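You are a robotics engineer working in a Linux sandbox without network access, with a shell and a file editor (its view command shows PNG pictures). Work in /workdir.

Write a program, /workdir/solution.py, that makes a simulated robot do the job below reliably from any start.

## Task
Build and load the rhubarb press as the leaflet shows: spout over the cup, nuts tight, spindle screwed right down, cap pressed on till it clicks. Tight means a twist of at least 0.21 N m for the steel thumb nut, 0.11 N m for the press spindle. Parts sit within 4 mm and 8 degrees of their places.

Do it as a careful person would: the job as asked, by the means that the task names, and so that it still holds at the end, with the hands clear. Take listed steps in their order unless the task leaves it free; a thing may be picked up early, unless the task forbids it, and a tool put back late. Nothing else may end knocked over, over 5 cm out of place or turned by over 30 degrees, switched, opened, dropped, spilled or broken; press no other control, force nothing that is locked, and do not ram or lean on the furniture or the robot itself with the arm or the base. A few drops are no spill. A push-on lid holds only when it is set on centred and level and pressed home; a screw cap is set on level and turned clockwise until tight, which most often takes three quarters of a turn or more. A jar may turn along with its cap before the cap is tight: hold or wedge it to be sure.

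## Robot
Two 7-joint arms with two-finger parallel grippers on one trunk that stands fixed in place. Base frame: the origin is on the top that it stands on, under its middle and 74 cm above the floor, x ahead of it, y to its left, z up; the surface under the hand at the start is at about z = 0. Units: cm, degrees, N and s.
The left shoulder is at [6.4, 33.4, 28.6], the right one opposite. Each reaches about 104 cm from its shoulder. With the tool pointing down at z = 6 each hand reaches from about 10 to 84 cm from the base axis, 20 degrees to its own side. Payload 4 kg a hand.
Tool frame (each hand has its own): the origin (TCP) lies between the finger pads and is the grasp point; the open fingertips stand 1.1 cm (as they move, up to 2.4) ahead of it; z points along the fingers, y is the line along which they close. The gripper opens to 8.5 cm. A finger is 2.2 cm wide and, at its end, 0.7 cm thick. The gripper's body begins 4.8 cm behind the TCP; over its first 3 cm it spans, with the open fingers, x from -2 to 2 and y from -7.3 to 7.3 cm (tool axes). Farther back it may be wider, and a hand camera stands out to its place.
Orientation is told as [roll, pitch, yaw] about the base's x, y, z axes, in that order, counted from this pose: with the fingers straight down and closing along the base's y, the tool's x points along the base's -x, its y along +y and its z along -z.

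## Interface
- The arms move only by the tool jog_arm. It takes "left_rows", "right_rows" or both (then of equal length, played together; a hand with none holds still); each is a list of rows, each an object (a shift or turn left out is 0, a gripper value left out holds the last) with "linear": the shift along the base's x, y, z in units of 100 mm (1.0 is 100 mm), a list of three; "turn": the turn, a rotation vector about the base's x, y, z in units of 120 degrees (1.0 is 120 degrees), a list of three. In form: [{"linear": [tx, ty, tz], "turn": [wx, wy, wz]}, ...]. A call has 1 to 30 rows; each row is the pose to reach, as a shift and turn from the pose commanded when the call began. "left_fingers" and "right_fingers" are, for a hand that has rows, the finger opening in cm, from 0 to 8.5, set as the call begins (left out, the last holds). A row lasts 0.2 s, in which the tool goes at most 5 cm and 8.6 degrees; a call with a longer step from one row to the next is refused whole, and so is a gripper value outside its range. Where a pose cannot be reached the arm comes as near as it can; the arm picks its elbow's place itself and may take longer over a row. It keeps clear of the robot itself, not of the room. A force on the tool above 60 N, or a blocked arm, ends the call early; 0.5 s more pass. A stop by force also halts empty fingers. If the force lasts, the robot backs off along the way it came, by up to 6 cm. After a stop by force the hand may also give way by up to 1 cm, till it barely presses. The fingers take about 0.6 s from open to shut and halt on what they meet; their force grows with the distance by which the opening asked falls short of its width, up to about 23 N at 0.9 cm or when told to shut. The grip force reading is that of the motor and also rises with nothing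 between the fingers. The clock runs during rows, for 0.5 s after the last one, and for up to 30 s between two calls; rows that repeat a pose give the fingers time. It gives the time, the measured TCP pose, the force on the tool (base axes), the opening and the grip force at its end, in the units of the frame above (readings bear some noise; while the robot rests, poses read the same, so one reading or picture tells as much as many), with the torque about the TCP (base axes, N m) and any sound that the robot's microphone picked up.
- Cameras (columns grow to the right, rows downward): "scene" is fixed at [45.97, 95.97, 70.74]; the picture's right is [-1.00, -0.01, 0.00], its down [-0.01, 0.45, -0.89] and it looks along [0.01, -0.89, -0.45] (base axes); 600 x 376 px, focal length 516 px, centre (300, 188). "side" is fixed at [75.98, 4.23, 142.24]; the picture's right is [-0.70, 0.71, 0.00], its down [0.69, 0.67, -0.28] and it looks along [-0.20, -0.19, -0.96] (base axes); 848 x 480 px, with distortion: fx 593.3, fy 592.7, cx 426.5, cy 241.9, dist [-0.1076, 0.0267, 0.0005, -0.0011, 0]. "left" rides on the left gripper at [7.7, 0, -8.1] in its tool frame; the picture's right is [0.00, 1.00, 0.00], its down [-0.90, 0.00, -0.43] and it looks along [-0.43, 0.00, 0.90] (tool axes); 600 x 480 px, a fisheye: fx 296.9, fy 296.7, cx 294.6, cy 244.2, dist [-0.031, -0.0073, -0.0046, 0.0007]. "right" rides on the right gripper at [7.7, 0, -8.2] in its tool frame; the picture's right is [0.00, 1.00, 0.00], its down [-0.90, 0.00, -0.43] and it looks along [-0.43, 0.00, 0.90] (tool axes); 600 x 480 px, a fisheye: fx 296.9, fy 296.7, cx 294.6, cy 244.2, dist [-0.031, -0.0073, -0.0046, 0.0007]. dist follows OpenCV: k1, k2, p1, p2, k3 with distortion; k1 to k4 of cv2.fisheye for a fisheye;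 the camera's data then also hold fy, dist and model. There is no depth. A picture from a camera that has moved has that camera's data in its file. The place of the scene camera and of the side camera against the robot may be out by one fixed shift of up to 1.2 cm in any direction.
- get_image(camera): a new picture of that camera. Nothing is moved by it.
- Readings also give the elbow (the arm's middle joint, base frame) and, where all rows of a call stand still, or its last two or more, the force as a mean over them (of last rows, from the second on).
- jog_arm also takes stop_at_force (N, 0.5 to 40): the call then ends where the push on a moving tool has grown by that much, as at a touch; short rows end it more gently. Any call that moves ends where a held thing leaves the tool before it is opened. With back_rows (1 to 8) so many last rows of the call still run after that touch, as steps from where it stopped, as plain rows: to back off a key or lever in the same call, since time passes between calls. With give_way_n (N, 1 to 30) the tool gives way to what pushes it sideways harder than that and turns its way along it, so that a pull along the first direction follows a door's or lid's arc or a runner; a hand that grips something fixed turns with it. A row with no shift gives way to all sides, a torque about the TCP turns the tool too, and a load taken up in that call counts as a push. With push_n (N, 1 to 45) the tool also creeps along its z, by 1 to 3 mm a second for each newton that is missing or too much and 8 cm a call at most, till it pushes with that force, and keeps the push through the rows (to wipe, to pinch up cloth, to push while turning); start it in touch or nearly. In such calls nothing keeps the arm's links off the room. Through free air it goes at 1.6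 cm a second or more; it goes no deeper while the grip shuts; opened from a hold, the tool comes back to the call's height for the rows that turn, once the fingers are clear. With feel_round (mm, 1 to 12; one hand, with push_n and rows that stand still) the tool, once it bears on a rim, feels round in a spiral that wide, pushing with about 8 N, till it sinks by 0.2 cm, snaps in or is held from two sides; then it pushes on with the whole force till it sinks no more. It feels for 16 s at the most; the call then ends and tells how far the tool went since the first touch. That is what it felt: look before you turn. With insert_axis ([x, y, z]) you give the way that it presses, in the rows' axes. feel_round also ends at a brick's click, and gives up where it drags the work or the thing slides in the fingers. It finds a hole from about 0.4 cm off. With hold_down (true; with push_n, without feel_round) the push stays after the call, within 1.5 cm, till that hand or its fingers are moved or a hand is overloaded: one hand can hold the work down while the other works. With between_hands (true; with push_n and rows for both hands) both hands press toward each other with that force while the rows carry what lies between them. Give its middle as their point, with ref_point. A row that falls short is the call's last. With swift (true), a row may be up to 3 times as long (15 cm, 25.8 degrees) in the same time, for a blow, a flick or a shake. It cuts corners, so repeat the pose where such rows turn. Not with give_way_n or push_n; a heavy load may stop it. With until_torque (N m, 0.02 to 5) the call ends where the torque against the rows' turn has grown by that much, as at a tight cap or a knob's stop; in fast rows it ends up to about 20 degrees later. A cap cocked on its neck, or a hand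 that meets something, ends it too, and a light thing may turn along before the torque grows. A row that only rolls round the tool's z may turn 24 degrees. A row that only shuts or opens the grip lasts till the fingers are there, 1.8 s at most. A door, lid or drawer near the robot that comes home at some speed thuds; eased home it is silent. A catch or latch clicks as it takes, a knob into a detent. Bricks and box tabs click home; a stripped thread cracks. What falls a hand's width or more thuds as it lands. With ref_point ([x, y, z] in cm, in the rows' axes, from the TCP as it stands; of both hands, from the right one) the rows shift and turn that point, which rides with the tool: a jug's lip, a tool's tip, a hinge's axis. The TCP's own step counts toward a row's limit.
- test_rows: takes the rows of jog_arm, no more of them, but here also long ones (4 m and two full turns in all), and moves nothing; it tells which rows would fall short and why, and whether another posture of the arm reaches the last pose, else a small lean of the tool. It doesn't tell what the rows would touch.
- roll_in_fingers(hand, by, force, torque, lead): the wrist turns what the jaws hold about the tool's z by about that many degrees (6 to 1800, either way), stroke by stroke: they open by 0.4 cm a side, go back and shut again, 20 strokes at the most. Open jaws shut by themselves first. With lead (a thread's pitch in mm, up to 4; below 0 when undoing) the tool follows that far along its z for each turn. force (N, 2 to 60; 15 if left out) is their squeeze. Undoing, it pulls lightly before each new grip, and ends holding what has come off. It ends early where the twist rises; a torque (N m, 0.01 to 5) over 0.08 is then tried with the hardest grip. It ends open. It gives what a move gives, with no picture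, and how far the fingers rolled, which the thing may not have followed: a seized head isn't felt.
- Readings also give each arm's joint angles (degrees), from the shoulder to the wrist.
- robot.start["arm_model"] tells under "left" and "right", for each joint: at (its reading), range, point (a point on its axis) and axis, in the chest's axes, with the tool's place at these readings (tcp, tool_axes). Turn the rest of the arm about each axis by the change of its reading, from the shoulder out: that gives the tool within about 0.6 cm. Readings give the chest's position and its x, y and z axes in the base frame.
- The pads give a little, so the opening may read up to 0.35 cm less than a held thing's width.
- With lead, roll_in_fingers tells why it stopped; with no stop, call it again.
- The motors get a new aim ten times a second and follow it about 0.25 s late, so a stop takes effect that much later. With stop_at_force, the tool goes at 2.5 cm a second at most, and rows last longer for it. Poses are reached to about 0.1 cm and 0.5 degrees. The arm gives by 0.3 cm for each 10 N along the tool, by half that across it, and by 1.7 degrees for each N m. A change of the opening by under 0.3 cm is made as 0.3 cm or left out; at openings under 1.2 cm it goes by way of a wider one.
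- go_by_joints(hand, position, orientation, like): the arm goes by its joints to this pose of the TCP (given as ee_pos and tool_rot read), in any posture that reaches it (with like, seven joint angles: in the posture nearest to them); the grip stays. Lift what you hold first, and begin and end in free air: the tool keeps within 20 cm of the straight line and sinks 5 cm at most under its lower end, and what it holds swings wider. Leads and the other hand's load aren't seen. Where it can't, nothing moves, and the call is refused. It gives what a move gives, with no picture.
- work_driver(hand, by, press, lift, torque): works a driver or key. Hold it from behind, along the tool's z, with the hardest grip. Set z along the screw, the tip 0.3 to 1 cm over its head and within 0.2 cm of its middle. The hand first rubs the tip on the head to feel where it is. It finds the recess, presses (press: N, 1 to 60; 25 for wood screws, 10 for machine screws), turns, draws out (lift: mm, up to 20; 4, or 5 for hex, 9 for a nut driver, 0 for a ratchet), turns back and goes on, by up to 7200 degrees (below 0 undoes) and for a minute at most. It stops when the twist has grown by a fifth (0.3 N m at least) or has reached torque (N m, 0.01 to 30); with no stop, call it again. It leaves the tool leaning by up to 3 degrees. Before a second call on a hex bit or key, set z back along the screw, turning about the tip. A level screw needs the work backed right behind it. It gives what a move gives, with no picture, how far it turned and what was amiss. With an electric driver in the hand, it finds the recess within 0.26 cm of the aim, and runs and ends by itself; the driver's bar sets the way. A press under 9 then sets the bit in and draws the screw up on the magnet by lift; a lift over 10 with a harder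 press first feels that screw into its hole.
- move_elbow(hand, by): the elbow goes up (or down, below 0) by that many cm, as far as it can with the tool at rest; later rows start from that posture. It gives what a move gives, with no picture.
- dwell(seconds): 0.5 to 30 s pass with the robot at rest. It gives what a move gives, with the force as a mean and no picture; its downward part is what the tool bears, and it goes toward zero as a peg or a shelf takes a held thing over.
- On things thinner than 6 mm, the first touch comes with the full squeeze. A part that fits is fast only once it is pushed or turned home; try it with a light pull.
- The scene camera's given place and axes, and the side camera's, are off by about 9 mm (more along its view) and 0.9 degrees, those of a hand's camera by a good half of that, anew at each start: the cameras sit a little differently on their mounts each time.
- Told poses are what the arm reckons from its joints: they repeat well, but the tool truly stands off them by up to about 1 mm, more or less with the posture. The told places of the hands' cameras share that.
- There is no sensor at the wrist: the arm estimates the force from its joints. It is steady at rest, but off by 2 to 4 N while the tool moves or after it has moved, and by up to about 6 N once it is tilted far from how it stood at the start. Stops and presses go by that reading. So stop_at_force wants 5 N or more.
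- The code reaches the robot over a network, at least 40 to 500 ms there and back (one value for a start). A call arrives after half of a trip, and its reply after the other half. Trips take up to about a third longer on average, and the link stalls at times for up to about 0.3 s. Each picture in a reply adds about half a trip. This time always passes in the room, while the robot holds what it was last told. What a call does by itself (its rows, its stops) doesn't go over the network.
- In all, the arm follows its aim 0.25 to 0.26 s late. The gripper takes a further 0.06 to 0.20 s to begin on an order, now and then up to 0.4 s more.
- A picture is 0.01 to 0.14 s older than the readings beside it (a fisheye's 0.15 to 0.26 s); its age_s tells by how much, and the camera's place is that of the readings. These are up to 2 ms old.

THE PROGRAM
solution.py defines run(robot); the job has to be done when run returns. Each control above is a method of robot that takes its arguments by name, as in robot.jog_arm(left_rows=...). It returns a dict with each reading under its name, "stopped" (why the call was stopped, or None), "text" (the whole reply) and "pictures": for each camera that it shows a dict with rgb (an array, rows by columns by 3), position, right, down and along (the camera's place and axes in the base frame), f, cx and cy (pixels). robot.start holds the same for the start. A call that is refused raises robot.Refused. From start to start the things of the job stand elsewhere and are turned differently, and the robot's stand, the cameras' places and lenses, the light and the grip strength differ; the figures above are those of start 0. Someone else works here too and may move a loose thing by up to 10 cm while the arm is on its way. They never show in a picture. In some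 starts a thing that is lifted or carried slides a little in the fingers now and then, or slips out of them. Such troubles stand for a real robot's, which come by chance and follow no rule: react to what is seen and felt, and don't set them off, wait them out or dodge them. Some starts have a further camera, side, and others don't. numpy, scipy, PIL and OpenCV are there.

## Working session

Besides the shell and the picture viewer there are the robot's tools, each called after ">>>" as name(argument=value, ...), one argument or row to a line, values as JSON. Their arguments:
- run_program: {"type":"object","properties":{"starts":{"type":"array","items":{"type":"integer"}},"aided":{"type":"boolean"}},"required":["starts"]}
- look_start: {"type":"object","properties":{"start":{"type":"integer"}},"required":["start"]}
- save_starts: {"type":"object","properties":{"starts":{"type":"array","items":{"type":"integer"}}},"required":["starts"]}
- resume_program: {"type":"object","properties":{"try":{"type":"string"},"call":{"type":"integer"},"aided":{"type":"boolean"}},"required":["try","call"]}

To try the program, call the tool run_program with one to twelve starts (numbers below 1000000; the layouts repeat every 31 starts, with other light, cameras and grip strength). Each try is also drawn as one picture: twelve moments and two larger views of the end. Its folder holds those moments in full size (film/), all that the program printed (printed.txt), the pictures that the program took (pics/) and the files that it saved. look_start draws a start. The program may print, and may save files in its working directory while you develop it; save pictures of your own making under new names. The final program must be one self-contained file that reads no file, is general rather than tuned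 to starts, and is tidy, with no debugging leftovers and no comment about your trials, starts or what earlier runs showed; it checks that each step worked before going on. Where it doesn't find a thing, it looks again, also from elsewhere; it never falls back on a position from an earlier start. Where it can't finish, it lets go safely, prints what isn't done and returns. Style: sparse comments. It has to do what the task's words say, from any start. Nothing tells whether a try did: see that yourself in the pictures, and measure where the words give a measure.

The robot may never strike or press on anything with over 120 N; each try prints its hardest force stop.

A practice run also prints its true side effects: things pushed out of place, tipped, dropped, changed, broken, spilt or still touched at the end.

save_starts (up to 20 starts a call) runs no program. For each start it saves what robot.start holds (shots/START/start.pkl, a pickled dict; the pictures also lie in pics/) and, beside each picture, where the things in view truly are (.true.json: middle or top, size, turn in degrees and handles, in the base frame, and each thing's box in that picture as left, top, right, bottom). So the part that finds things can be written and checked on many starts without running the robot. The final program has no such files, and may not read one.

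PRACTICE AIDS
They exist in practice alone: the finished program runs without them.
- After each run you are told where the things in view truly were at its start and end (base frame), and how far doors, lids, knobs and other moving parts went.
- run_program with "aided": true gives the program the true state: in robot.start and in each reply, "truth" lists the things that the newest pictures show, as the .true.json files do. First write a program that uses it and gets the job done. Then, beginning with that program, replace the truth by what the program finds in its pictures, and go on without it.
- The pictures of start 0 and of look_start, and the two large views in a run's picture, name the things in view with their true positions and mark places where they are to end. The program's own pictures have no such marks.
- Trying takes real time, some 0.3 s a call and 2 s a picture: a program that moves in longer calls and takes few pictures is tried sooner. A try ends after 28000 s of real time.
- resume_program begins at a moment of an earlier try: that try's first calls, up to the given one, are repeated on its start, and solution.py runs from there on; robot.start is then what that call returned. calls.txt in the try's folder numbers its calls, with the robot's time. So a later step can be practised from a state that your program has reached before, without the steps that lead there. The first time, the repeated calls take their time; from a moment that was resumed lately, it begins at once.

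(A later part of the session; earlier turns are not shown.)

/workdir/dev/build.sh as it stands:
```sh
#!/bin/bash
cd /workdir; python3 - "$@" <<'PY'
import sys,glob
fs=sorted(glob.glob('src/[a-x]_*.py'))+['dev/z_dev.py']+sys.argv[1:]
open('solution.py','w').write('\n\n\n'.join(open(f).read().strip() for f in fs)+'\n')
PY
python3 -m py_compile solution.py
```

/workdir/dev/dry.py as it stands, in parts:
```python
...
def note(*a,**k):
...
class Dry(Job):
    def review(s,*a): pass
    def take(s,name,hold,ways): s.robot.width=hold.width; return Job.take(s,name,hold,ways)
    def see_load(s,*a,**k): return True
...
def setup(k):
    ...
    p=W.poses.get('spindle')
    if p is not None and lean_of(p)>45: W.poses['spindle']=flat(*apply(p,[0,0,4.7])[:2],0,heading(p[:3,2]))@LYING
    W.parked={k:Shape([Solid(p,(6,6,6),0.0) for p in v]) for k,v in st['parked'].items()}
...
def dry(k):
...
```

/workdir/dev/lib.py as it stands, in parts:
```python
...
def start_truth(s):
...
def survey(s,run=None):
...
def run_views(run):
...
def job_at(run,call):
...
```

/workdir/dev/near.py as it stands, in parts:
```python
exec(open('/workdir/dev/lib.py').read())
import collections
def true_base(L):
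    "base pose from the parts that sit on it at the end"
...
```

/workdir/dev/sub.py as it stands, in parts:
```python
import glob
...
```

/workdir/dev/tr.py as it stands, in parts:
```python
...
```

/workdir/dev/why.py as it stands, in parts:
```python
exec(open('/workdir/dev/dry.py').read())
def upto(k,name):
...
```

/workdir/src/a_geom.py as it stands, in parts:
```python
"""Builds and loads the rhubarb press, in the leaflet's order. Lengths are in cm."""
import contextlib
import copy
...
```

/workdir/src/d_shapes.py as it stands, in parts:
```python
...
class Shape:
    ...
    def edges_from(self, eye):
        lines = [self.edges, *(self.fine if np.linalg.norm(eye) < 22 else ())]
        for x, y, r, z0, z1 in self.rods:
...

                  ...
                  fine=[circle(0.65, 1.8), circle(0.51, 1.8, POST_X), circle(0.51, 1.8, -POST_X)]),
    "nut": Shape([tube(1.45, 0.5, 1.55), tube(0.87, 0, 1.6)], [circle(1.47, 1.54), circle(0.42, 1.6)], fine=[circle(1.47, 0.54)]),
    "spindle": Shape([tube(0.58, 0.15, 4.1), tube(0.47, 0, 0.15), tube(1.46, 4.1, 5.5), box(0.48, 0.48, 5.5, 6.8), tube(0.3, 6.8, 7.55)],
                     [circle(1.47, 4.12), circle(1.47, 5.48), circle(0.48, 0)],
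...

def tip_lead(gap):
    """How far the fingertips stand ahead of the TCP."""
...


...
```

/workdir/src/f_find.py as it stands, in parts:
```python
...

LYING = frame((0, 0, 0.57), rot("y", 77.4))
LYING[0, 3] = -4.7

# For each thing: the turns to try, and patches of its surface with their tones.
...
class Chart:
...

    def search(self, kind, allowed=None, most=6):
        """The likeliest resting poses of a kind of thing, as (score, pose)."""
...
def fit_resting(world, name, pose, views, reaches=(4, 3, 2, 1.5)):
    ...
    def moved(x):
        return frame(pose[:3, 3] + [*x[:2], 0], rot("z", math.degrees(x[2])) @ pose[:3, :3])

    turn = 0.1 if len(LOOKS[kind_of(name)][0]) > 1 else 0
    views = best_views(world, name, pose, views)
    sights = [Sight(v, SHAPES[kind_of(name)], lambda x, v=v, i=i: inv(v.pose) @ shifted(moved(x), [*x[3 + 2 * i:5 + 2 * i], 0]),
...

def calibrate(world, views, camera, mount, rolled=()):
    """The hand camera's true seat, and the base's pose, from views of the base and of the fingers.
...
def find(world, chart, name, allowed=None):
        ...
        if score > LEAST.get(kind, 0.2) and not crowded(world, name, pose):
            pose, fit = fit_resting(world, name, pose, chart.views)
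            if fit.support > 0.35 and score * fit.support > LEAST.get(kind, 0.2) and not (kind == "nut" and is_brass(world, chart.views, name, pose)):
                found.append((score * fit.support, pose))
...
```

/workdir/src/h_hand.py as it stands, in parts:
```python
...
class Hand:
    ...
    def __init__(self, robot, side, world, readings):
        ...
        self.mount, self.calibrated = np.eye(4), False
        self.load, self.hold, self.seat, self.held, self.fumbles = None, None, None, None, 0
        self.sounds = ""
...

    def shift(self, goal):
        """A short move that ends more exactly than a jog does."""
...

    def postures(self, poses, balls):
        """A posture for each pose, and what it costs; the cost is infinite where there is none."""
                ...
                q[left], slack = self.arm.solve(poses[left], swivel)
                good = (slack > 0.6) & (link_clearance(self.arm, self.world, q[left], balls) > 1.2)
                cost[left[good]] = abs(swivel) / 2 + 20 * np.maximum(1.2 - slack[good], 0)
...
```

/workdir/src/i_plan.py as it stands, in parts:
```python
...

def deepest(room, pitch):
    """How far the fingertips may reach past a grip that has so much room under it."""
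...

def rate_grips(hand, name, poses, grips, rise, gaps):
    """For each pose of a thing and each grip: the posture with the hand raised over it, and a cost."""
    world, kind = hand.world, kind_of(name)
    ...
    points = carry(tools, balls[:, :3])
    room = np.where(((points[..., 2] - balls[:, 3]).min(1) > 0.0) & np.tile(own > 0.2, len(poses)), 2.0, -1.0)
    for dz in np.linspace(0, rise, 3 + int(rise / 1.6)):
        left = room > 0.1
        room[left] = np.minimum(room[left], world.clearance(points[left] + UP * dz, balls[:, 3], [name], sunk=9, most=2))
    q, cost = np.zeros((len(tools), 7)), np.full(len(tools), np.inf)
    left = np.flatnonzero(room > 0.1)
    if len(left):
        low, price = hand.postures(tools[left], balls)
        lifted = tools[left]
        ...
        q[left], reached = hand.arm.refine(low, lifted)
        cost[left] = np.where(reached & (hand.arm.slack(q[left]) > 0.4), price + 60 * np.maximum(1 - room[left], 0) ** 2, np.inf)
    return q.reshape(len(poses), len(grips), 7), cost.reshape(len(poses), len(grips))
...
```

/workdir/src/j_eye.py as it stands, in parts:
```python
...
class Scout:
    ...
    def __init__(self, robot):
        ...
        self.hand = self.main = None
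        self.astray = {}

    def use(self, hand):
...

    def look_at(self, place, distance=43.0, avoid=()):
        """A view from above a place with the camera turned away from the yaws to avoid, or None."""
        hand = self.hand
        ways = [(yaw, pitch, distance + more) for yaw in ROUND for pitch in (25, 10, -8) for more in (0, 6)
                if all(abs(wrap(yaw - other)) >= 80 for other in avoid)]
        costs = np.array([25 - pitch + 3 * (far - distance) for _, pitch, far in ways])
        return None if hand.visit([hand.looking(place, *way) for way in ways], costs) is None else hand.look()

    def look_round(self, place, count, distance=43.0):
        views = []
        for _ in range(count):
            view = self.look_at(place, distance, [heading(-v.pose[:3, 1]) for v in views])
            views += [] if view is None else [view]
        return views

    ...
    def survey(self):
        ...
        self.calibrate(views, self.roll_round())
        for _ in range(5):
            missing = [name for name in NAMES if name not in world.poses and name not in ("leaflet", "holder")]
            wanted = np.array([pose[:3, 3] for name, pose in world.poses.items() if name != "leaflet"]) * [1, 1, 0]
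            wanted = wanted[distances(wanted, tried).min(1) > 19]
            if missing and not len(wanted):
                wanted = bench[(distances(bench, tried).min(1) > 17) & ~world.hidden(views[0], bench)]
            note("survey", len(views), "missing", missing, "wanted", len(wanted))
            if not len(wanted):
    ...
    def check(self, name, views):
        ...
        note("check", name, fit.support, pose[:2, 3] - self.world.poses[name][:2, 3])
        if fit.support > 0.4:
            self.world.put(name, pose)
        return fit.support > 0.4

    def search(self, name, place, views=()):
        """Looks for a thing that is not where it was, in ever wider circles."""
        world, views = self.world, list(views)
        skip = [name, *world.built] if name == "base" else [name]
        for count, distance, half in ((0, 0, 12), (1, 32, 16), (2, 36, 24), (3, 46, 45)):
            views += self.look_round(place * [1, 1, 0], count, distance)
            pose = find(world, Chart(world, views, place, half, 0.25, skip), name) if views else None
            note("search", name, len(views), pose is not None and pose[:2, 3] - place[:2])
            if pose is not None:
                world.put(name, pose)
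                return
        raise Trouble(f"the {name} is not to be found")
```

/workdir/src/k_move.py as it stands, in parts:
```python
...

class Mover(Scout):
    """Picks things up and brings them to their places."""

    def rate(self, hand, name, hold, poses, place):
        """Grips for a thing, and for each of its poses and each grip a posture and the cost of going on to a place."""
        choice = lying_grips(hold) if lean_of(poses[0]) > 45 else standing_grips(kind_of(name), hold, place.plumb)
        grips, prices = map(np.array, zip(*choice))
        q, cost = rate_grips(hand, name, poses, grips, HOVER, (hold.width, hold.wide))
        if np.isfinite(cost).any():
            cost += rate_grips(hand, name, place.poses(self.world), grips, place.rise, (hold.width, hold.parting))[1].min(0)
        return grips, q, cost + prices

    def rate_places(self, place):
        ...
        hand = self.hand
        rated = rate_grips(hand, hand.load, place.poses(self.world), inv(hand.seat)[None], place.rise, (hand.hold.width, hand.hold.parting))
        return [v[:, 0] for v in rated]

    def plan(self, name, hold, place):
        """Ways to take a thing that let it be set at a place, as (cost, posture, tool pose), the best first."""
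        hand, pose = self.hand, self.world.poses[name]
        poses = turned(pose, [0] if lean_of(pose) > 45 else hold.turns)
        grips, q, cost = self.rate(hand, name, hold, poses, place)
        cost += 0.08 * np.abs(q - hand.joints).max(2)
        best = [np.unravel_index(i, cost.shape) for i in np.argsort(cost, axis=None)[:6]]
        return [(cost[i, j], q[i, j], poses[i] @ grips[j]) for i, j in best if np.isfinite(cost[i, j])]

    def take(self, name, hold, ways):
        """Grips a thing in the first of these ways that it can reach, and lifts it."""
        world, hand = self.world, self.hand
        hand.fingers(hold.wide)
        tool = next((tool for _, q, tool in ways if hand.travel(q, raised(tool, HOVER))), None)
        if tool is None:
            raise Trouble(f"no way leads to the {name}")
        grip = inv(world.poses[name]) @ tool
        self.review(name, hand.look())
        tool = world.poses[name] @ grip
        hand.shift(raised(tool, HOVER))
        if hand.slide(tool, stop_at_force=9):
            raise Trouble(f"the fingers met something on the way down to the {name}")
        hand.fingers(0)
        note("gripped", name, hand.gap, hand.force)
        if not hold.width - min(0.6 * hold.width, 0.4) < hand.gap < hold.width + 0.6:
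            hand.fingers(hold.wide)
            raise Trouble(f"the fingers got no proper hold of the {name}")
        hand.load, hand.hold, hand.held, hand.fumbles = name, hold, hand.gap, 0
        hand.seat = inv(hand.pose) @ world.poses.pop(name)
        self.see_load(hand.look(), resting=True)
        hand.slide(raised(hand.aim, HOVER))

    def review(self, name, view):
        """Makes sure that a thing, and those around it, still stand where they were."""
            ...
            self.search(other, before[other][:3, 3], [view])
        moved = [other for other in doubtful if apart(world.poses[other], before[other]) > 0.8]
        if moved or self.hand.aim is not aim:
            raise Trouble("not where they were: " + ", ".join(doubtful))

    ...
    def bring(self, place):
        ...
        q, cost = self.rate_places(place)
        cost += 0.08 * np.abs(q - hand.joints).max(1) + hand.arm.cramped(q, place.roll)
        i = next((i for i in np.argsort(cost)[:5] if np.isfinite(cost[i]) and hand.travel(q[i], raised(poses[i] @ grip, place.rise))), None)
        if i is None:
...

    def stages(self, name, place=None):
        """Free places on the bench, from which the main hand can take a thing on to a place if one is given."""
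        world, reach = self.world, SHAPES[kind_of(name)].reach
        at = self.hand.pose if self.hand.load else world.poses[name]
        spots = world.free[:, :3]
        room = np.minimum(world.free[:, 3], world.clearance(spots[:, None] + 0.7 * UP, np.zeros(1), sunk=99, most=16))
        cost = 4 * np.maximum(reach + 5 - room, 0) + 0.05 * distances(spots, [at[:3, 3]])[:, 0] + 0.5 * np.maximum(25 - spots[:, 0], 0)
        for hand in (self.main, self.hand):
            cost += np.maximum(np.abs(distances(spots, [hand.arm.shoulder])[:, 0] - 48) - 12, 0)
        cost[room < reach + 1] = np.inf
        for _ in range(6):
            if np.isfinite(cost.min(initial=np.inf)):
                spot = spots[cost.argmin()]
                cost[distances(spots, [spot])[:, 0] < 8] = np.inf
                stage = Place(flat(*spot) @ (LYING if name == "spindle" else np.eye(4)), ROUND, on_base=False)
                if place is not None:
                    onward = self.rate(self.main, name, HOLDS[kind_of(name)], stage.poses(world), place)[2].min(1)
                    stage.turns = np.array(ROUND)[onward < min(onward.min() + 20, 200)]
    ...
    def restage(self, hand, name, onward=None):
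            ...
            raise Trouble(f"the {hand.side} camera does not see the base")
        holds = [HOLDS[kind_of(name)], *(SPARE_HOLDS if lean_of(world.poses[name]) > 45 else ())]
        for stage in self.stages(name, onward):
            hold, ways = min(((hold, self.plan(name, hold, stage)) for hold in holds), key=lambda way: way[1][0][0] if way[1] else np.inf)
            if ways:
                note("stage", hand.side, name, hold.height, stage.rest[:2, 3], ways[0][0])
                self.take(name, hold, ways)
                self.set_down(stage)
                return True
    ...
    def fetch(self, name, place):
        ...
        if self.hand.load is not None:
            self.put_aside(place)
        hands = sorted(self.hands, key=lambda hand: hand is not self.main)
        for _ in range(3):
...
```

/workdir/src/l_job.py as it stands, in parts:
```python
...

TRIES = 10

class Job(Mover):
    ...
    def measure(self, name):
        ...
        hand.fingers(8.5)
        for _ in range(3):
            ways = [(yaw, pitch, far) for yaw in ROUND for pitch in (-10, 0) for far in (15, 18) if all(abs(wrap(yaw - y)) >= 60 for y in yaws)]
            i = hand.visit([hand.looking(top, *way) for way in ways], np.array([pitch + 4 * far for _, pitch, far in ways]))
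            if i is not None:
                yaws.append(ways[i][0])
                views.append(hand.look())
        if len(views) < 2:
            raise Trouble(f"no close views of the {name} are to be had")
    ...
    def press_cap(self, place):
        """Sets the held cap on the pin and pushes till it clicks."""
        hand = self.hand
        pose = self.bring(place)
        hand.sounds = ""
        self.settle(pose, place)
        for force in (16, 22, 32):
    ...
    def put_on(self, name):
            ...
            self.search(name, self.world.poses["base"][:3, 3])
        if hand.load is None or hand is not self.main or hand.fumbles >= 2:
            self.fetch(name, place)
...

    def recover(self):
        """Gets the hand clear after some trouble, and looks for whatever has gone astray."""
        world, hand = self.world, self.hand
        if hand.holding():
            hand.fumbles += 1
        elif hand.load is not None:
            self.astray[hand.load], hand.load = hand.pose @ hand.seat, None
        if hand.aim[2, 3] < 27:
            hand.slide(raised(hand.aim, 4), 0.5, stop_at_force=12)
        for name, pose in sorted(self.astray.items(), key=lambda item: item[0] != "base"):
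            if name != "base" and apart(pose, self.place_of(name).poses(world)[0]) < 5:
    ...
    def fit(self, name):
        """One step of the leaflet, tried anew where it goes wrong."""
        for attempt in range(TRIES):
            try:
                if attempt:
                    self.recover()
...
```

View /workdir/pics/m1.png

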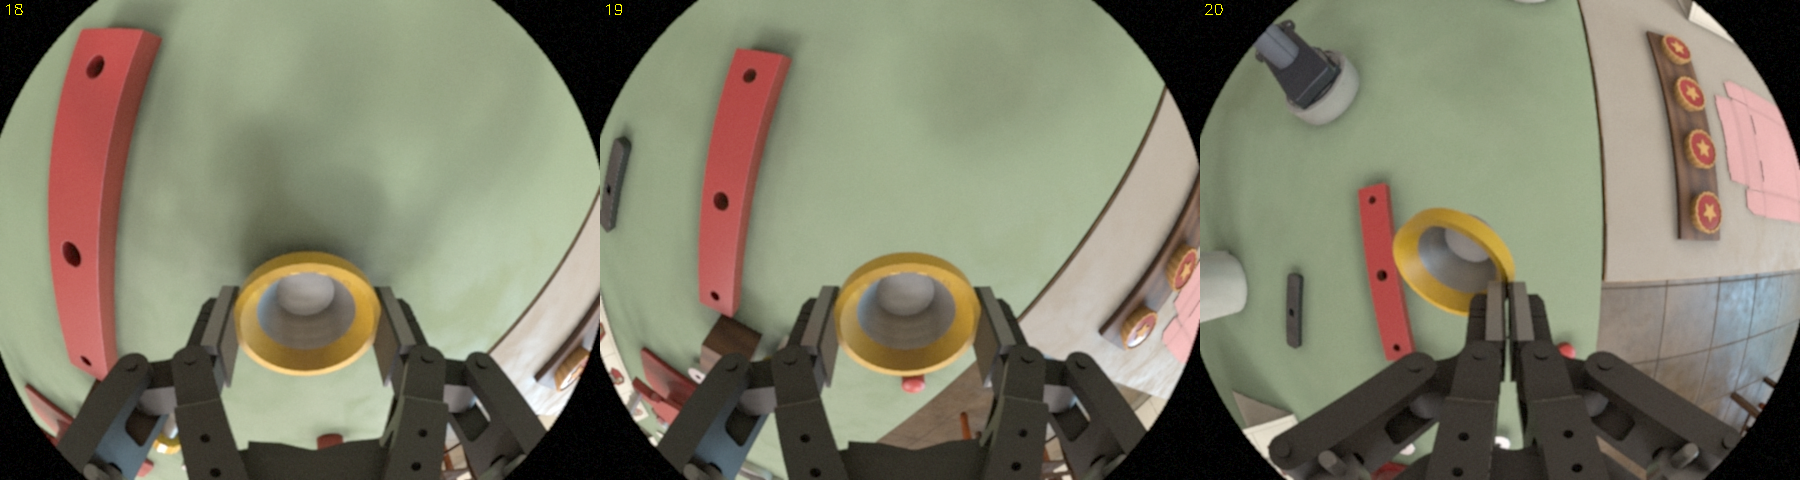

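```bash
cd /workdir && grep -n "ways\|MARK" runs/035_start58/log.txt | head -5; cat > /tmp/a.py <<'E'
exec(open('/workdir/dev/lib.py').read())
import re
c=[int(l[1:].split('|')[0]) for l in open('runs/035_start58/log.txt') if 'MARK cup' in l][0]
job=job_at('035_start58',c); W=job.world; h=job.hand
V,L=run_views('035_start58'); e=L[18]
W.poses=dict(e['poses']); h.load='strainer'; h.hold=HOLDS['strainer']; h.seat=e['seat']
place=job.place_of('strainer'); q,cost=job.rate_places(place); print(cost)
tools=place.poses(W)@inv(h.seat)
balls=np.vstack([hand_balls(g) for g in (5.7,6.6)])
print(np.min([W.clearance(carry(tools,balls[:,:3])+UP*dz,balls[:,3],sunk=9) for dz in np.linspace(0,place.rise,14)],0))
print(h.postures(tools,balls)[1])
print(W.poses['base'][:3,3],yaw_of(W.poses['base']),vec(inv(W.poses['base'])@W.poses['cup']))
E
python3 /tmp/a.py
cat > /tmp/b.py <<'E'
exec(open('/workdir/dev/why.py').read())
job=upto(28,'beam'); W=job.world; h=job.hand
print(W.poses['beam'][:3,3],yaw_of(W.poses['beam']),W.poses['base'][:3,3],W.walls)
height_map(W)
for hand in (job.main,[x for x in job.hands if x is not job.main][0]):
  job.use(hand)
  for stage in list(job.stages('beam',job.place_of('beam')))[:1]:
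    for c,q,t in job.plan('beam',HOLDS['beam'],stage):
        b=hand_balls(5.0)
        print(hand.side,round(c),q,lean_of(t@frame(axes=DOWN)),W.clearance(carry(hand.arm.chain(q)[0],b[:,:3]),b[:,3]),link_clearance(hand.arm,W,q[None],b), next(plan_path(hand.arm,W,b,hand.joints,q),None) is not None)
E
python3 /tmp/b.py
```

```text
6:[25|p11] MARK survey 91 s
7:[25|p11] ways cup [(13, 0), (13, 0), (13, 0)]
19:[48|p16] MARK cup 119 s
20:[48|p16] ways strainer [(48, 0), (48, 0), (48, 0)]
[inf inf inf inf inf inf inf inf inf inf inf inf inf inf inf inf inf inf inf inf inf inf inf inf]
[-0.75 -0.76 -0.76 -0.37  0.06  0.06  0.06  0.06  0.06  0.06  0.06 -0.18 -0.7  -0.76 -0.7  -0.19  0.06  0.06  0.06  0.06  0.06  0.06  0.06 -0.29]
[ 0.    0.    0.    0.    0.    0.    0.    0.    0.    0.    0.    0.    0.    0.    0.    0.    0.    0.    0.    0.    0.   15.   18.77  0.  ]
[ 48.85 -34.55   0.  ] 42.06386467311782 [  0.06  -9.49   1.01  -0.01  -0.   -30.  ]
[  6.23 -17.     0.  ] 149.2742538479189 [ 41.92 -30.9    0.  ] [[  -1.     -0.    -30.08]
 [  -0.7    -0.71  -44.19]
 [   0.76   -0.65 -137.45]
 [  -0.     -1.   -102.9 ]
 [  -0.75    0.66  -41.32]
 [   1.     -0.   -135.95]
 [   0.71    0.71  -70.27]
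 [   0.22    0.98  -70.09]
 [   0.      1.    -66.92]]
right 74 [ 150.48   42.51   35.44  127.81    0.91   54.71 -145.98] 45.00000000000001 [0.61] [1.38] False
right 107 [150.47  42.5   35.44 127.82   0.92  54.71  34.02] 45.00000000000001 [0.61] [1.38] False
left 12 [ 84.71  42.64   0.59  85.75  -9.96  58.   132.23] 9.999999999999975 [3.4] [2.48] True
left 23 [ 84.71  42.64   0.59  85.76  -9.96  57.99 -47.77] 9.999999999999975 [3.28] [2.49] True
left 24 [ 80.14  47.54   0.51  78.16 -16.51  68.58 138.97] 20.00000000000001 [2.55] [4.] True
left 28 [ 69.2   44.32 -34.15  91.62  29.3   53.27  97.08] 0.0 [4.] [4.] True
left 28 [ 73.3   42.43 -35.46  97.4   43.5   51.12  80.76] 9.999999999999975 [4.] [1.26] True
left 30 [ 80.14  47.54   0.51  78.16 -16.51  68.58 -41.03] 20.00000000000001 [2.55] [4.] True
```

```bash
cd /workdir && python3 - <<'E'
exec(open('/workdir/dev/lib.py').read())
for s in range(31):
    for t in start_truth(s):
        if t['name']=='press spindle': print(s,t['tilt'],t['centre'][2],end=' | ')
E
echo; python3 dev/tr.py 035_start35 spindle 1 93; python3 dev/tr.py 035_start35 nut 64 93 87 88 91
```

```text
0 77 1.4 | 1 77 1.4 | 2 77 1.4 | 3 0 4.2 | 4 94 1.5 | 5 77 1.4 | 6 77 1.4 | 7 78 1.4 | 8 77 1.4 | 9 77 1.4 | 10 77 1.4 | 11 77 1.4 | 12 77 1.4 | 13 0 4.2 | 14 0 4.2 | 15 77 1.4 | 16 77 1.4 | 17 0 4.2 | 18 77 1.4 | 19 77 1.4 | 20 77 1.4 | 21 77 1.4 | 22 77 1.4 | 23 77 1.4 | 24 0 4.2 | 25 0 4.2 | 26 77 1.4 | 27 77 1.4 | 28 77 1.4 | 29 77 1.4 | 30 77 1.4 | 
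1 [([28.1, 30.2, 1.5], 94)]
91 [([28.0, 30.1, 1.5], 94)]
64 [([39.4, 38.7, 18.4], 0), ([34.5, 31.9, 0.8], 0)]
66 [([39.4, 38.7, 18.4], 0), ([34.4, 31.9, 0.8], 0)]
67 [([39.4, 38.7, 18.4], 0), ([30.2, 32.0, 0.8], 180)]
88 [([39.4, 38.7, 18.4], 0), ([30.1, 32.0, 0.8], 180)]
89 [([39.4, 38.7, 18.4], 0), ([31.6, 30.3, 0.8], 180)]
91 [([39.4, 38.7, 18.4], 0), ([31.6, 30.4, 0.8], 180)]
92 [([39.4, 38.7, 18.4], 0), ([51.0, 50.4, 23.2], 179)]
93 [([39.4, 38.7, 18.4], 0), ([51.1, 50.4, 20.6], 179)]
```

View /workdir/pics/m1.png

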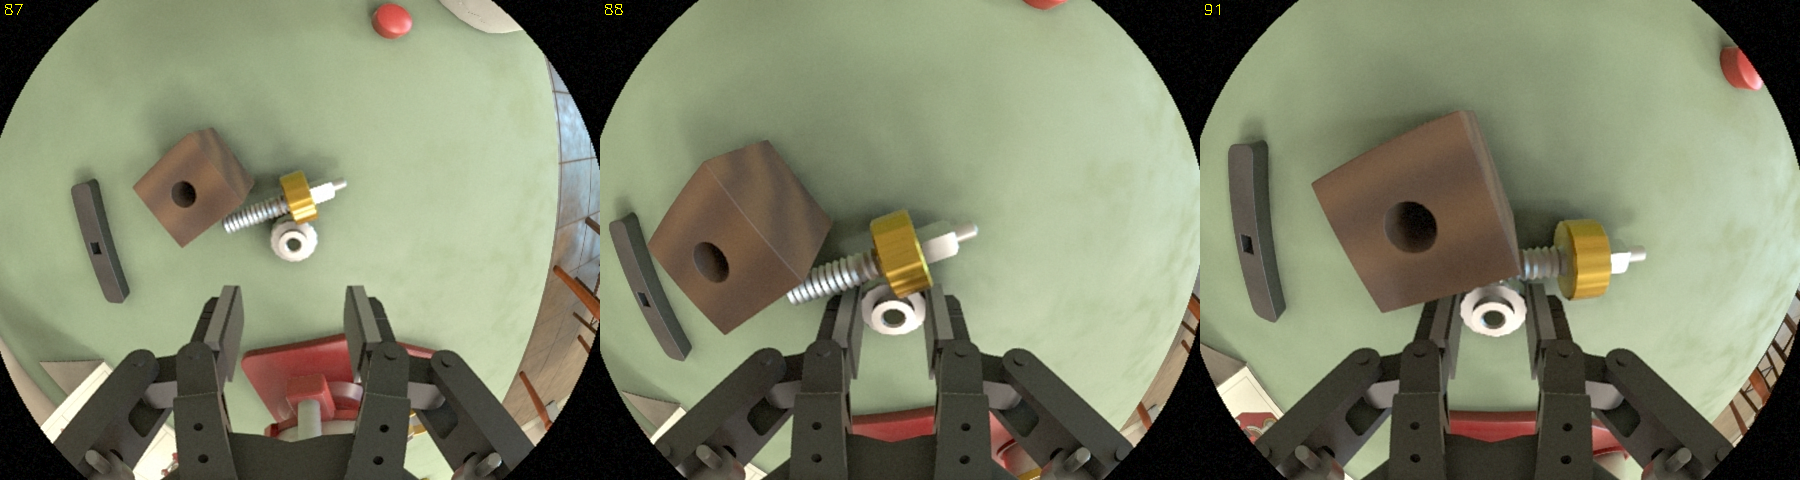

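```bash
cd /workdir && cp -r src src_035 && cat > /tmp/e.py <<'E'
import sys; sys.path.insert(0,'/workdir/dev')
from sub import *
# shapes
sub('d','''lines = [self.edges, *(self.fine if np.linalg.norm(eye) < 22 else ())]''','''lines = [self.edges, *(self.fine if np.linalg.norm(eye) < 22 or eye[2] < 0.1 * np.linalg.norm(eye) else ())]''')
sub('d','''[circle(1.47, 1.54), circle(0.42, 1.6)], fine=[circle(1.47, 0.54)]),''','''[circle(1.47, 1.54), circle(0.42, 1.6)],
                 [(0, 0, 1.47, 0.5, 1.6)], [circle(1.47, 0.52), circle(0.87, 0), circle(0.42, 0)]),''')
sub('d','''def tip_lead(gap):''','''# The tilts at which a fallen thing comes to rest.
TILTS = {"cup": (0, 90, 180), "strainer": (0, 56, 180), "nut": (0, 90, 180), "cap": (0, 90, 180), "spindle": (77.4, 94)}


def resting(kind, tilt):
    """Pose of a thing that lies on the bench at a tilt, its middle over the origin."""
    R, shape = rot("y", tilt), SHAPES[kind]
    low = min(s.pose[2, 3] * R[2, 2] - np.abs(R[2]) @ s.half for s in shape.solids)
    return frame([-R[0, 2] * shape.middle[2], 0, -low], R)


def on_its_side(pose):
    return 30 < lean_of(pose) < 150


def tip_lead(gap):''')
sub('f','''LYING = frame((0, 0, 0.57), rot("y", 77.4))
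LYING[0, 3] = -4.7
''','''LYING = resting("spindle", TILTS["spindle"][0])
''')
sub('f','''    turn = 0.1 if len(LOOKS[kind_of(name)][0]) > 1 else 0
''','''    turn = 0.1 if len(LOOKS[kind_of(name)][0]) > 1 or on_its_side(pose) else 0
''')
sub('f','''        return frame(pose[:3, 3] + [*x[:2], 0], rot("z", math.degrees(x[2])) @ pose[:3, :3])
''','''        return flat(*(middle[:2] + x[:2]), 0, math.degrees(x[2])) @ flat(*-middle[:2]) @ pose
''')
sub('f','''    turn = 0.1 if len''','''    middle = apply(pose, UP * SHAPES[kind_of(name)].middle[2])
    turn = 0.1 if len''')
sub('f','''def calibrate(world, views''','''def likeliest_rest(world, name, place, views):
    """How a fallen thing lies at about this place, and how well the pictures bear it out."""
    kind, fits = kind_of(name), []
    for tilt in TILTS[kind]:
        rest = resting(kind, tilt)
        starts = [(0, 0, yaw) for yaw in range(0, 360, 15)] if on_its_side(rest) else [(0, 0, 0), *ring(0.5, 0, 4)]
        fits += [fit_resting(world, name, flat(place[0] + x, place[1] + y, 0, yaw) @ rest, views, (12, 8, 5, 3, 2, 1.5)) for x, y, yaw in starts]
    pose, fit = max(fits, key=lambda f: f[1].support)
    note("rests", name, {t: round(max(f.support for p, f in fits if abs(lean_of(p) - t) < 1), 2) for t in TILTS[kind]}, pose[:3, 3], dev=(fit.sights[0].view, fit))
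    return pose, fit.support


def calibrate(world, views''')
sub('f','''    def search(self, kind, allowed=None, most=6):''','''    def blots(self, kind, most=3):
        """Patches of a thing's tone and size, the plainest first."""
        size = SHAPES[kind].reach
        layer = self.layer(round(size) / 2, LOOKS[kind][1][0][0]).reshape(self.cells.shape[:2])
        score = ndimage.gaussian_filter(layer, 0.45 * size / self.step) - ndimage.gaussian_filter(layer, 1.2 * size / self.step)
        peaks = np.flatnonzero((score > 0.1) & (score == ndimage.maximum_filter(score, int(2 * size / self.step))))
        return self.cells.reshape(-1, 3)[peaks[np.argsort(-score.flat[peaks])][:most]]

    def search(self, kind, allowed=None, most=6):''')
sub('f','''            pose, fit = fit_resting(world, name, pose, chart.views)
            if fit.support''','''            poses = [pose @ inv(LYING) @ resting(kind, tilt) for tilt in TILTS[kind]] if kind == "spindle" else [pose]
            pose, fit = max((fit_resting(world, name, pose, chart.views) for pose in poses), key=lambda f: f[1].support - lean_of(f[0]) / 250)
            if fit.support''')
# plan
sub('i','''def deepest(room, pitch):''','''def righting_grips(hold, tilt, goal):
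    """Tool poses in a round thing's frame that reach it both at its tilt and at another, and what they cost."""
    grips, wall = [], UP * np.linspace(hold.height - 0.45, hold.height + 0.45, 10)[:, None]
    for lean, yaw, aside, depth in itertools.product(range(-180, 181, 10), (0, 180), (-0.6, 0, 0.6), (0.3, 0.6, 0.9)):
        slant = max(abs(lean + tilt), abs(lean + goal))
        tool = frame(UP * hold.height, rot("y", lean)) @ tool_frame((0, 0, 0), yaw) @ flat(aside, 0, depth - tip_lead(hold.width))
        x, _, z = apply(inv(tool), wall).T
        covered = np.mean((np.abs(x) < 0.9) & (z < tip_lead(hold.width) - 0.15))
        if slant < 76 and covered > 0.55:
            grips.append((tool, 0.5 * slant + 60 * (1 - covered) + 5 * abs(aside) - 10 * depth))
    return grips


def deepest(room, pitch):''')
sub('i','''def rate_grips(hand, name, poses, grips, rise, gaps):
    """For each pose of a thing and each grip: the posture with the hand raised over it, and a cost."""''','''def rate_grips(hand, name, poses, grips, rise, gaps, give=0.0):
    """For each pose of a thing and each grip: the posture with the hand raised over it, and a cost; give eases the margins."""''')
sub('i','''.min(1) > 0.0) & np.tile(own > 0.2, len(poses)), 2.0, -1.0)''','''.min(1) > -give) & np.tile(own > 0.2 - 2 * give, len(poses)), 2.0, -1.0)''')
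sub('i','''        left = room > 0.1
''','''        left = room > 0.1 - give
''')
sub('i','''np.flatnonzero(room > 0.1)''','''np.flatnonzero(room > 0.1 - give)''')
sub('i','''hand.postures(tools[left], balls)''','''hand.postures(tools[left], balls, give)''')
sub('i','''hand.arm.slack(q[left]) > 0.4)''','''hand.arm.slack(q[left]) > 0.4 - give / 2)''')
sub('h','''def postures(self, poses, balls):''','''def postures(self, poses, balls, give=0.0):''')
sub('h','''good = (slack > 0.6) & (link_clearance(self.arm, self.world, q[left], balls) > 1.2)''','''good = (slack > 0.6 - give / 2) & (link_clearance(self.arm, self.world, q[left], balls) > 1.2 - give)''')
sub('h','''    def shift(self, goal):''','''    def reachable(self, ways, gap, most=12):
        """Those of some (cost, posture, pose) that a clear way leads to; like postures are tried only once."""
        tried = []
        for way in ways:
            if len(tried) < most and all(np.abs(way[1] - q).max() > 8 for q in tried):
                tried.append(way[1])
                if next(plan_path(self.arm, self.world, self.balls(gap), self.joints, way[1]), None):
                    yield way

    def shift(self, goal):''')
# eye
sub('j','''        self.astray = {}
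''','''        self.astray, self.doubts = {}, collections.Counter()
''')
sub('a','import contextlib','import collections\nimport contextlib')
sub('j','''        if fit.support > 0.4:
            self.world.put(name, pose)
        return fit.support > 0.4
''','''        there = bool(fit.support > max(0.4 - 0.08 * self.doubts[name], 0.2))
        if there:
            self.world.put(name, pose)
        return there

    def look_closely(self, name, place):
        """Whether a thing that can tumble lies at a place; notes how."""
        world, kind = self.world, kind_of(name)
        world.poses[name] = flat(*place[:2])
        views = self.look_round(np.r_[place[:2], 1.0], 3, 21, (5, -8, 25))
        del world.poses[name]
        if views:
            pose, support = likeliest_rest(world, name, place, views)
            if support > 0.4 and not crowded(world, name, pose):
                world.poses[name] = pose
        return name in world.poses
''')
sub('j','''            pose = find(world, Chart(world, views, place, half, 0.25, skip), name) if views else None
            note("search", name, len(views), pose is not None and pose[:2, 3] - place[:2])
            if pose is not None:
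                world.put(name, pose)
                return
''','''            if not views:
                continue
            chart = Chart(world, views, place, half, 0.25, skip)
            pose = find(world, chart, name)
            note("search", name, len(views), pose is not None and pose[:2, 3] - place[:2])
            if 180 in TILTS.get(kind_of(name), ()):
                for spot in [*([] if pose is None else [pose[:3, 3]]), *chart.blots(kind_of(name))]:
                    if all(np.linalg.norm((spot - other)[:2]) > 1.5 for other in tried):
                        tried.append(spot)
                        if self.look_closely(name, spot):
                            return
            elif pose is not None:
                return world.put(name, pose)
''')
sub('j','''        world, views = self.world, list(views)
''','''        world, views, tried = self.world, list(views), []
''')
sub('j','''    def look_at(self, place, distance=43.0, avoid=()):''','''    def look_at(self, place, distance=43.0, avoid=(), pitches=(25, 10, -8)):''')
sub('j','''for pitch in (25, 10, -8) for more''','''for pitch in pitches for more''')
sub('j','''costs = np.array([25 - pitch + 3''','''costs = np.array([16 * pitches.index(pitch) + 3''')
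sub('j','''    def look_round(self, place, count, distance=43.0):''','''    def look_round(self, place, count, distance=43.0, pitches=(25, 10, -8)):''')
sub('j','''[heading(-v.pose[:3, 1]) for v in views])
            views += [] if view is None else [view]
        return views''','''[heading(-v.pose[:3, 1]) for v in views], pitches)
            views += [] if view is None else [view]
        return views''')
# move
sub('k','''    """Picks things up and brings them to their places."""

''','''    """Picks things up and brings them to their places."""

    def __init__(self, robot):
        super().__init__(robot)
        self.setbacks, self.random = 0, np.random.default_rng(0)

    def varied(self, cost):
        """Costs, the more shuffled the more often a step has gone wrong."""
        return cost + 12 * max(self.setbacks - 1, 0) * self.random.random(cost.shape)

''')
sub('k','''        choice = lying_grips(hold) if lean_of(poses[0]) > 45 else standing_grips(kind_of(name), hold, place.plumb)
''','''        if lean_of(poses[0]) < 30:
            choice = standing_grips(kind_of(name), hold, place.plumb)
        else:
            choice = lying_grips(hold) if name == "spindle" else righting_grips(hold, lean_of(poses[0]), lean_of(place.rest))
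''')
sub('k','''place.rise, (hand.hold.width, hand.hold.parting))
        return [v''','''place.rise, (hand.hold.width, hand.hold.parting), 0.35)
        return [v''')
subr('k','    def plan(self, name','    def review(','''    def plan(self, name, hold, place):
        """The best way to take a thing that lets it be set at a place, as (cost, posture, tool pose), or None."""
        hand, pose = self.hand, self.world.poses[name]
        poses = turned(pose, [0] if on_its_side(pose) else hold.turns)
        grips, q, cost = self.rate(hand, name, hold, poses, place)
        cost = self.varied(cost + 0.08 * np.abs(q - hand.joints).max(2))
        best = zip(*np.unravel_index(np.argsort(cost, axis=None), cost.shape))
        return next(hand.reachable([(cost[i, j], q[i, j], poses[i] @ grips[j]) for i, j in best if np.isfinite(cost[i, j])], hold.wide), None)

    def take(self, name, hold, way):
        """Grips a thing and lifts it."""
        world, hand = self.world, self.hand
        _, q, tool = way
        hand.fingers(hold.wide)
        if not hand.travel(q, raised(tool, HOVER)):
            raise Trouble(f"no way leads to the {name}")
        grip = inv(world.poses[name]) @ tool
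        self.review(name, hand.look())
        tool = world.poses[name] @ grip
        hand.shift(raised(tool, HOVER))
        if hand.slide(tool, stop_at_force=9):
            raise Trouble(f"the fingers met something on the way down to the {name}")
        hand.fingers(0)
        note("gripped", name, hand.gap, hand.force)
        if not hold.width - min(0.6 * hold.width, 0.4) < hand.gap < hold.width + 0.6:
            hand.fingers(hold.wide)
            raise Trouble(f"the fingers got no proper hold of the {name}")
        hand.load, hand.hold, hand.held, hand.fumbles = name, hold, hand.gap, 0
        hand.seat = inv(hand.pose) @ world.poses.pop(name)
        self.see_load(hand.look(), resting=True)
        hand.slide(raised(hand.aim, HOVER))

''')
sub('k','''        moved = [other for other in doubtful if apart(world.poses[other], before[other]) > 0.8]
''','''        moved = [other for other in doubtful if apart(world.poses[other], before[other]) > 0.8]
        self.doubts.update(other for other in doubtful if other not in moved)
''')
sub('k','''        cost += 0.08 * np.abs(q - hand.joints).max(1) + hand.arm.cramped(q, place.roll)
        i = next((i for i in np.argsort(cost)[:5] if''','''        cost = self.varied(cost + 0.08 * np.abs(q - hand.joints).max(1) + hand.arm.cramped(q, place.roll))
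        i = next((i for i in np.argsort(cost)[:8] if''')
subr('k','    def stages(self','        spots = world.free','''    def stages(self, name, place=None):
        """Free places on the bench, from which the main hand can take a thing on to a place if one is given.

        A fallen thing is to lie there one tilt nearer to upright."""
        world, kind = self.world, kind_of(name)
        at = self.hand.pose @ self.hand.seat if self.hand.load else world.poses[name]
        if self.hand.load:
            tilt = min(TILTS.get(kind, [0]), key=lambda tilt: abs(tilt - lean_of(at)))
        else:
            tilt = max((tilt for tilt in TILTS.get(kind, ()) if tilt < lean_of(at) - 30), default=0)
        rest, reach = LYING if kind == "spindle" else resting(kind, tilt) if tilt else np.eye(4), SHAPES[kind].reach
''')
sub('k','''        cost[room < reach + 1] = np.inf
''','''        cost = np.where(room < reach + 1, np.inf, self.varied(4 * cost))
''')
sub('k','''Place(flat(*spot) @ (LYING if name == "spindle" else np.eye(4)), ROUND, on_base=False)
                if place is not None:
                    onward = self.rate(self.main, name, HOLDS[kind_of(name)]''','''Place(flat(*spot) @ rest, ROUND, on_base=False)
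                if place is not None and not tumbled(name, rest):
                    onward = self.rate(self.main, name, HOLDS[kind]''')
sub('k','''SPARE_HOLDS if lean_of(world.poses[name]) > 45 else ())]''','''SPARE_HOLDS if name == "spindle" and on_its_side(world.poses[name]) else ())]''')
sub('k','''            hold, ways = min(((hold, self.plan(name, hold, stage)) for hold in holds), key=lambda way: way[1][0][0] if way[1] else np.inf)
            if ways:
                note("stage", hand.side, name, hold.height, stage.rest[:2, 3], ways[0][0])
                self.take(name, hold, ways)
''','''            hold, way = min(((hold, self.plan(name, hold, stage)) for hold in holds), key=lambda pair: pair[1][0] if pair[1] else np.inf)
            if way:
                note("stage", hand.side, name, hold.height, stage.rest[:2, 3], way[0], lean_of(way[2] @ frame(axes=DOWN)))
                self.take(name, hold, way)
''')
sub('k','''        for _ in range(3):
            self.use(self.main)
            ways = self.plan(name, hold, place)
            note("ways", name, [(round(w[0]), round(lean_of(w[2] @ frame(axes=DOWN)))) for w in ways[:3]])
            if ways:
                return self.take(name, hold, ways)
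''','''        for _ in range(5):
            self.use(self.main)
            way = None if tumbled(name, world.poses[name]) else self.plan(name, hold, place)
            note("ways", name, way and (round(way[0]), round(lean_of(way[2] @ frame(axes=DOWN)))))
            if way:
                return self.take(name, hold, way)
''')
sub('k','''class Mover(Scout):''','''def tumbled(name, pose):
    """Whether a thing has to be set upright before it is fitted."""
    return name != "spindle" and lean_of(pose) > 30


class Mover(Scout):''')
# job
sub('l','''        if hand.load is None or hand is not self.main or hand.fumbles >= 2:''','''        if hand.load is None or hand is not self.main or hand.fumbles >= 2 or hand.load != name or not hand.bound_for_press:''') if 0 else None
sub('l','''    def recover(self):
        """Gets the hand clear after some trouble, and looks for whatever has gone astray."""
        world, hand = self.world, self.hand
        if hand.holding():
            hand.fumbles += 1
        elif hand.load is not None:
            self.astray[hand.load], hand.load = hand.pose @ hand.seat, None
        if hand.aim[2, 3] < 27:
            hand.slide(raised(hand.aim, 4), 0.5, stop_at_force=12)
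''','''    def back_off(self):
        """Gets the hand clear after some trouble; shutting fingers may have caught an edge of what they lost."""
        hand = self.hand
        if hand.holding():
            hand.fumbles += 1
        elif hand.load is not None:
            self.astray[hand.load], hand.load = hand.pose @ hand.seat, None
            hand.fingers(hand.gap + 0.8)
        if hand.aim[2, 3] < 27:
            hand.slide(raised(hand.aim, 4), 0.5, stop_at_force=12)

    def recover(self):
        """Looks for whatever has gone astray."""
        world = self.world
        self.back_off()
''')
sub('l','''        for attempt in range(TRIES):
            try:
                if attempt:''','''        for self.setbacks in range(TRIES):
            try:
                if self.setbacks:''')
sub('l','''        hand = self.hand
        if hand.holding():
            self.put_aside()''','''        hand = self.hand
        self.back_off()
        if hand.holding():
            self.put_aside()''')
sub('l','TRIES = 10','TRIES = 12')
E
python3 /tmp/e.py && grep -n "put_on" -A9 src/l_job.py | head -14
```

```text
184:    def put_on(self, name):
185-        hand, place = self.hand, self.place_of(name)
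186-        if hand.load is None and name not in self.world.poses:
187-            self.search(name, self.world.poses["base"][:3, 3])
188-        if hand.load is None or hand is not self.main or hand.fumbles >= 2:
189-            self.fetch(name, place)
190-        {"nut": self.start_nut, "cap": self.press_cap}.get(kind_of(name), self.set_down)(place)
191-        self.world.built.append(name)
192-
193-    def give_up_for_lost(self, name):
--
253:                    self.put_on(name)
254-                elif kind_of(name) in THREADS:
255-                    self.measure(name)
```

```bash
cd /workdir && cat > /tmp/e.py <<'E'
import sys; sys.path.insert(0,'/workdir/dev')
from sub import *
subr('k','        if lean_of(poses[0]) < 30:','        grips, prices','''        if tumbled(name, poses[0]) or tumbled(name, place.rest):
            choice = righting_grips(hold, lean_of(poses[0]), lean_of(place.rest))
        else:
            choice = lying_grips(hold) if on_its_side(poses[0]) else standing_grips(kind_of(name), hold, place.plumb)
''')
sub('k','''    def take(self, name, hold, way):
        """Grips a thing and lifts it."""''','''    def take(self, name, hold, way, chances=0):
        """Grips a thing and lifts it, for so many tries at fitting it."""''')
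sub('k','hand.held, hand.fumbles = name, hold, hand.gap, 0','hand.held, hand.chances = name, hold, hand.gap, chances')
sub('k','return self.take(name, hold, way)','return self.take(name, hold, way, 2)')
sub('k','''            self.put_aside(place)
''','''            self.put_aside(place if self.hand.load == name else None)
''')
sub('h','self.fumbles','self.chances')
sub('l','hand.fumbles += 1','hand.chances -= 1')
sub('l','hand is not self.main or hand.fumbles >= 2','hand.chances <= 0')
sub('/workdir/dev/dry.py','def take(s,name,hold,ways): s.robot.width=hold.width; return Job.take(s,name,hold,ways)','def take(s,name,hold,*a): s.robot.width=hold.width; return Job.take(s,name,hold,*a)')
sub('/workdir/dev/dry.py',"W.poses['spindle']=flat(*apply(p,[0,0,4.7])[:2],0,heading(p[:3,2]))@LYING","W.poses['spindle']=flat(*apply(p,UP*SHAPES['spindle'].middle[2])[:2],0,heading(p[:3,2]))@resting('spindle',94 if k==4 else 77.4)")
E
python3 /tmp/e.py
cat > dev/tum.py <<'E'
def tumble(job,name,tilt):
    kind=kind_of(name); W=job.world
    keep=W.poses[name]; W.poses[name]=flat(*keep[:2,3]); st=list(job.stages(name)); W.poses[name]=keep
    for s in st:
        stage=Place(flat(*s.rest[:2,3])@resting(kind,tilt),ROUND,on_base=False)
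        way=job.plan(name,HOLDS[kind],stage)
        if way:
            note('tumble',name,tilt,way[0],lean_of(way[2]@frame(axes=DOWN)))
            job.take(name,HOLDS[kind],way); job.set_down(stage); return
    raise Trouble('no tumble')
def tr(job,name):
    job.hand.look(); note('TRUE',[(t['centre'],t['tilt']) for t in DEV['truth'] if KIND.get(t['name'])==kind_of(name)],job.world.poses.get(name,np.eye(4))[:3,3])
Mover.review=lambda s,*a:None
@guarded
def run(robot):
    job=begin(robot,RESUME)
    if not RESUME: job.survey(); mark('survey')
    for name in ('nut1','cap','cup','strainer'):
        try:
            for tilt in TILTS[kind_of(name)][1:]:
                tumble(job,name,tilt); p=apply(job.world.poses[name],SHAPES[kind_of(name)].middle); keep=job.world.poses[name]
                if not job.look_closely(name,p): job.world.poses[name]=keep
                tr(job,name)
        except Trouble as t:
            note('TROUBLE',name,t); job.back_off()
            if job.hand.load: job.put_aside()
    mark('tumbled')
E
echo > /tmp/res.py; dev/build.sh dev/tum.py; python3 dev/dry.py 28 27 4
```

```text
28 r d36 30s | beam>l1.0; nut2>r1.05
27 r d43 11s | spindle>r3.85; handle>l0.7
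4 l d41 12s | spindle>l4.8; cap>l0.9
```

>>> run_program(
  starts=[60,57],
  aided=true,
)

```text
start 60: the program ran to its end; ended at 205 s after 86 calls; force stops 0; side effects: none; picture: runs/036_start60/film.png
truly, at the start (base frame, cm): press base middle [44.8, -39.6, 9.2], turned -131.0 degrees; juice cup middle [57.6, -17.8, 1.8], turned 61.0 degrees; juice strainer middle [48.3, -0.9, 1.3], turned -127.0 degrees; juice pan middle [70.0, -31.0, 1.1], turned 89.0 degrees; press basket middle [85.6, -47.5, 2.9], turned 158.0 degrees; rhubarb pulp bag middle [62.4, -49.9, 0.9], turned 111.0 degrees; drain disc middle [73.9, -52.2, 0.5], turned -116.0 degrees; rhubarb pulp bag middle [68.7, -61.6, 0.9], turned 64.0 degrees; press plate middle [53.9, -55.3, 1.4], turned 28.0 degrees; press beam middle [23.7, -17.2, 0.9], turned 115.0 degrees; press handle middle [33.7, 0.7, 0.7], turned 114.0 degrees; steel thumb nut middle [41.7, -23.0, 0.8], turned -36.0 degrees; steel thumb nut middle [33.6, -26.7, 0.8], turned -130.0 degrees; press spindle middle [43.3, -12.3, 1.4], turned 41.0 degrees; spindle cap middle [38.4, 6.3, 0.9], turned -154.0 degrees; spindle holder middle [37.5, -16.2, 2.3], turned 135.0 degrees
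truly, at the end (base frame, cm): press base middle [44.8, -39.6, 9.2], turned -131.0 degrees; juice cup middle [56.6, -21.0, 1.8], turned 61.0 degrees; juice strainer middle [20.8, 3.0, 1.3], turned -83.0 degrees; juice pan middle [70.0, -31.0, 1.1], turned 89.0 degrees; press basket middle [85.6, -47.5, 2.9], turned 158.0 degrees; rhubarb pulp bag middle [62.4, -49.9, 0.9], turned 111.0 degrees; drain disc middle [73.9, -52.2, 0.5], turned -116.0 degrees; rhubarb pulp bag middle [68.7, -61.6, 0.9], turned 64.0 degrees; press plate middle [53.9, -55.3, 1.4], turned 28.0 degrees; press beam middle [23.7, -17.2, 0.9], turned 115.0 degrees; press handle middle [33.7, 0.7, 0.7], turned 114.0 degrees; steel thumb nut middle [44.7, -24.0, 0.8], turned -50.0 degrees; steel thumb nut middle [33.6, -26.7, 0.8], turned -130.0 degrees; press spindle middle [43.3, -12.3, 1.4], turned 41.0 degrees; spindle cap middle [26.6, 12.0, 0.9], turned -124.0 degrees; spindle holder middle [37.5, -16.2, 2.3], turned 135.0 degrees

start 57: the program ran to its end; ended at 215 s after 91 calls; force stops 0; side effects: none; picture: runs/036_start57/film.png
truly, at the start (base frame, cm): press base middle [54.1, -35.7, 9.2], turned 135.0 degrees; juice cup middle [52.7, -13.3, 1.8], turned 108.0 degrees; juice strainer middle [63.1, -22.8, 1.3], turned -75.0 degrees; juice pan middle [75.8, -43.5, 1.1], turned 137.0 degrees; press basket middle [87.8, -50.0, 2.9], turned 143.0 degrees; rhubarb pulp bag middle [67.7, -54.2, 0.9], turned -137.0 degrees; drain disc middle [73.0, -61.3, 0.5], turned 164.0 degrees; rhubarb pulp bag middle [64.0, -70.3, 0.9], turned -33.0 degrees; press plate middle [57.5, -58.7, 1.4], turned 38.0 degrees; press beam middle [31.7, 1.9, 0.9], turned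 -45.0 degrees; press handle middle [23.5, -19.9, 0.7], turned -36.0 degrees; steel thumb nut middle [44.5, -23.7, 0.8], turned 127.0 degrees; steel thumb nut middle [33.8, -38.9, 0.8], turned -145.0 degrees; press spindle middle [44.0, -8.7, 1.4], turned 45.0 degrees; spindle cap middle [43.6, 1.8, 0.9], turned 107.0 degrees; rhubarb press leaflet middle [30.9, -61.6, 13.3], turned 131.0 degrees
truly, at the end (base frame, cm): press base middle [54.1, -35.7, 9.2], turned 135.0 degrees; juice cup middle [51.6, -17.1, 1.8], turned 107.0 degrees; juice strainer middle [18.7, 15.9, 1.3], turned 0.0 degrees; juice pan middle [75.8, -43.5, 1.1], turned 137.0 degrees; press basket middle [87.8, -50.0, 2.9], turned 143.0 degrees; rhubarb pulp bag middle [67.7, -54.2, 0.9], turned -137.0 degrees; drain disc middle [73.0, -61.3, 0.5], turned 164.0 degrees; rhubarb pulp bag middle [64.0, -70.3, 0.9], turned -33.0 degrees; press plate middle [57.5, -58.7, 1.4], turned 38.0 degrees; press beam middle [31.7, 1.9, 0.9], turned -45.0 degrees; press handle middle [23.5, -19.9, 0.7], turned -36.0 degrees; steel thumb nut middle [44.5, -23.7, 0.8], turned 127.0 degrees; steel thumb nut middle [45.8, -53.4, 0.8], turned 96.0 degrees; press spindle middle [44.0, -8.7, 1.4], turned 45.0 degrees; spindle cap middle [39.5, -47.1, 0.9], turned 137.0 degrees; tart middle [35.1, 35.3, 1.9], turned 119.0 degrees
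```

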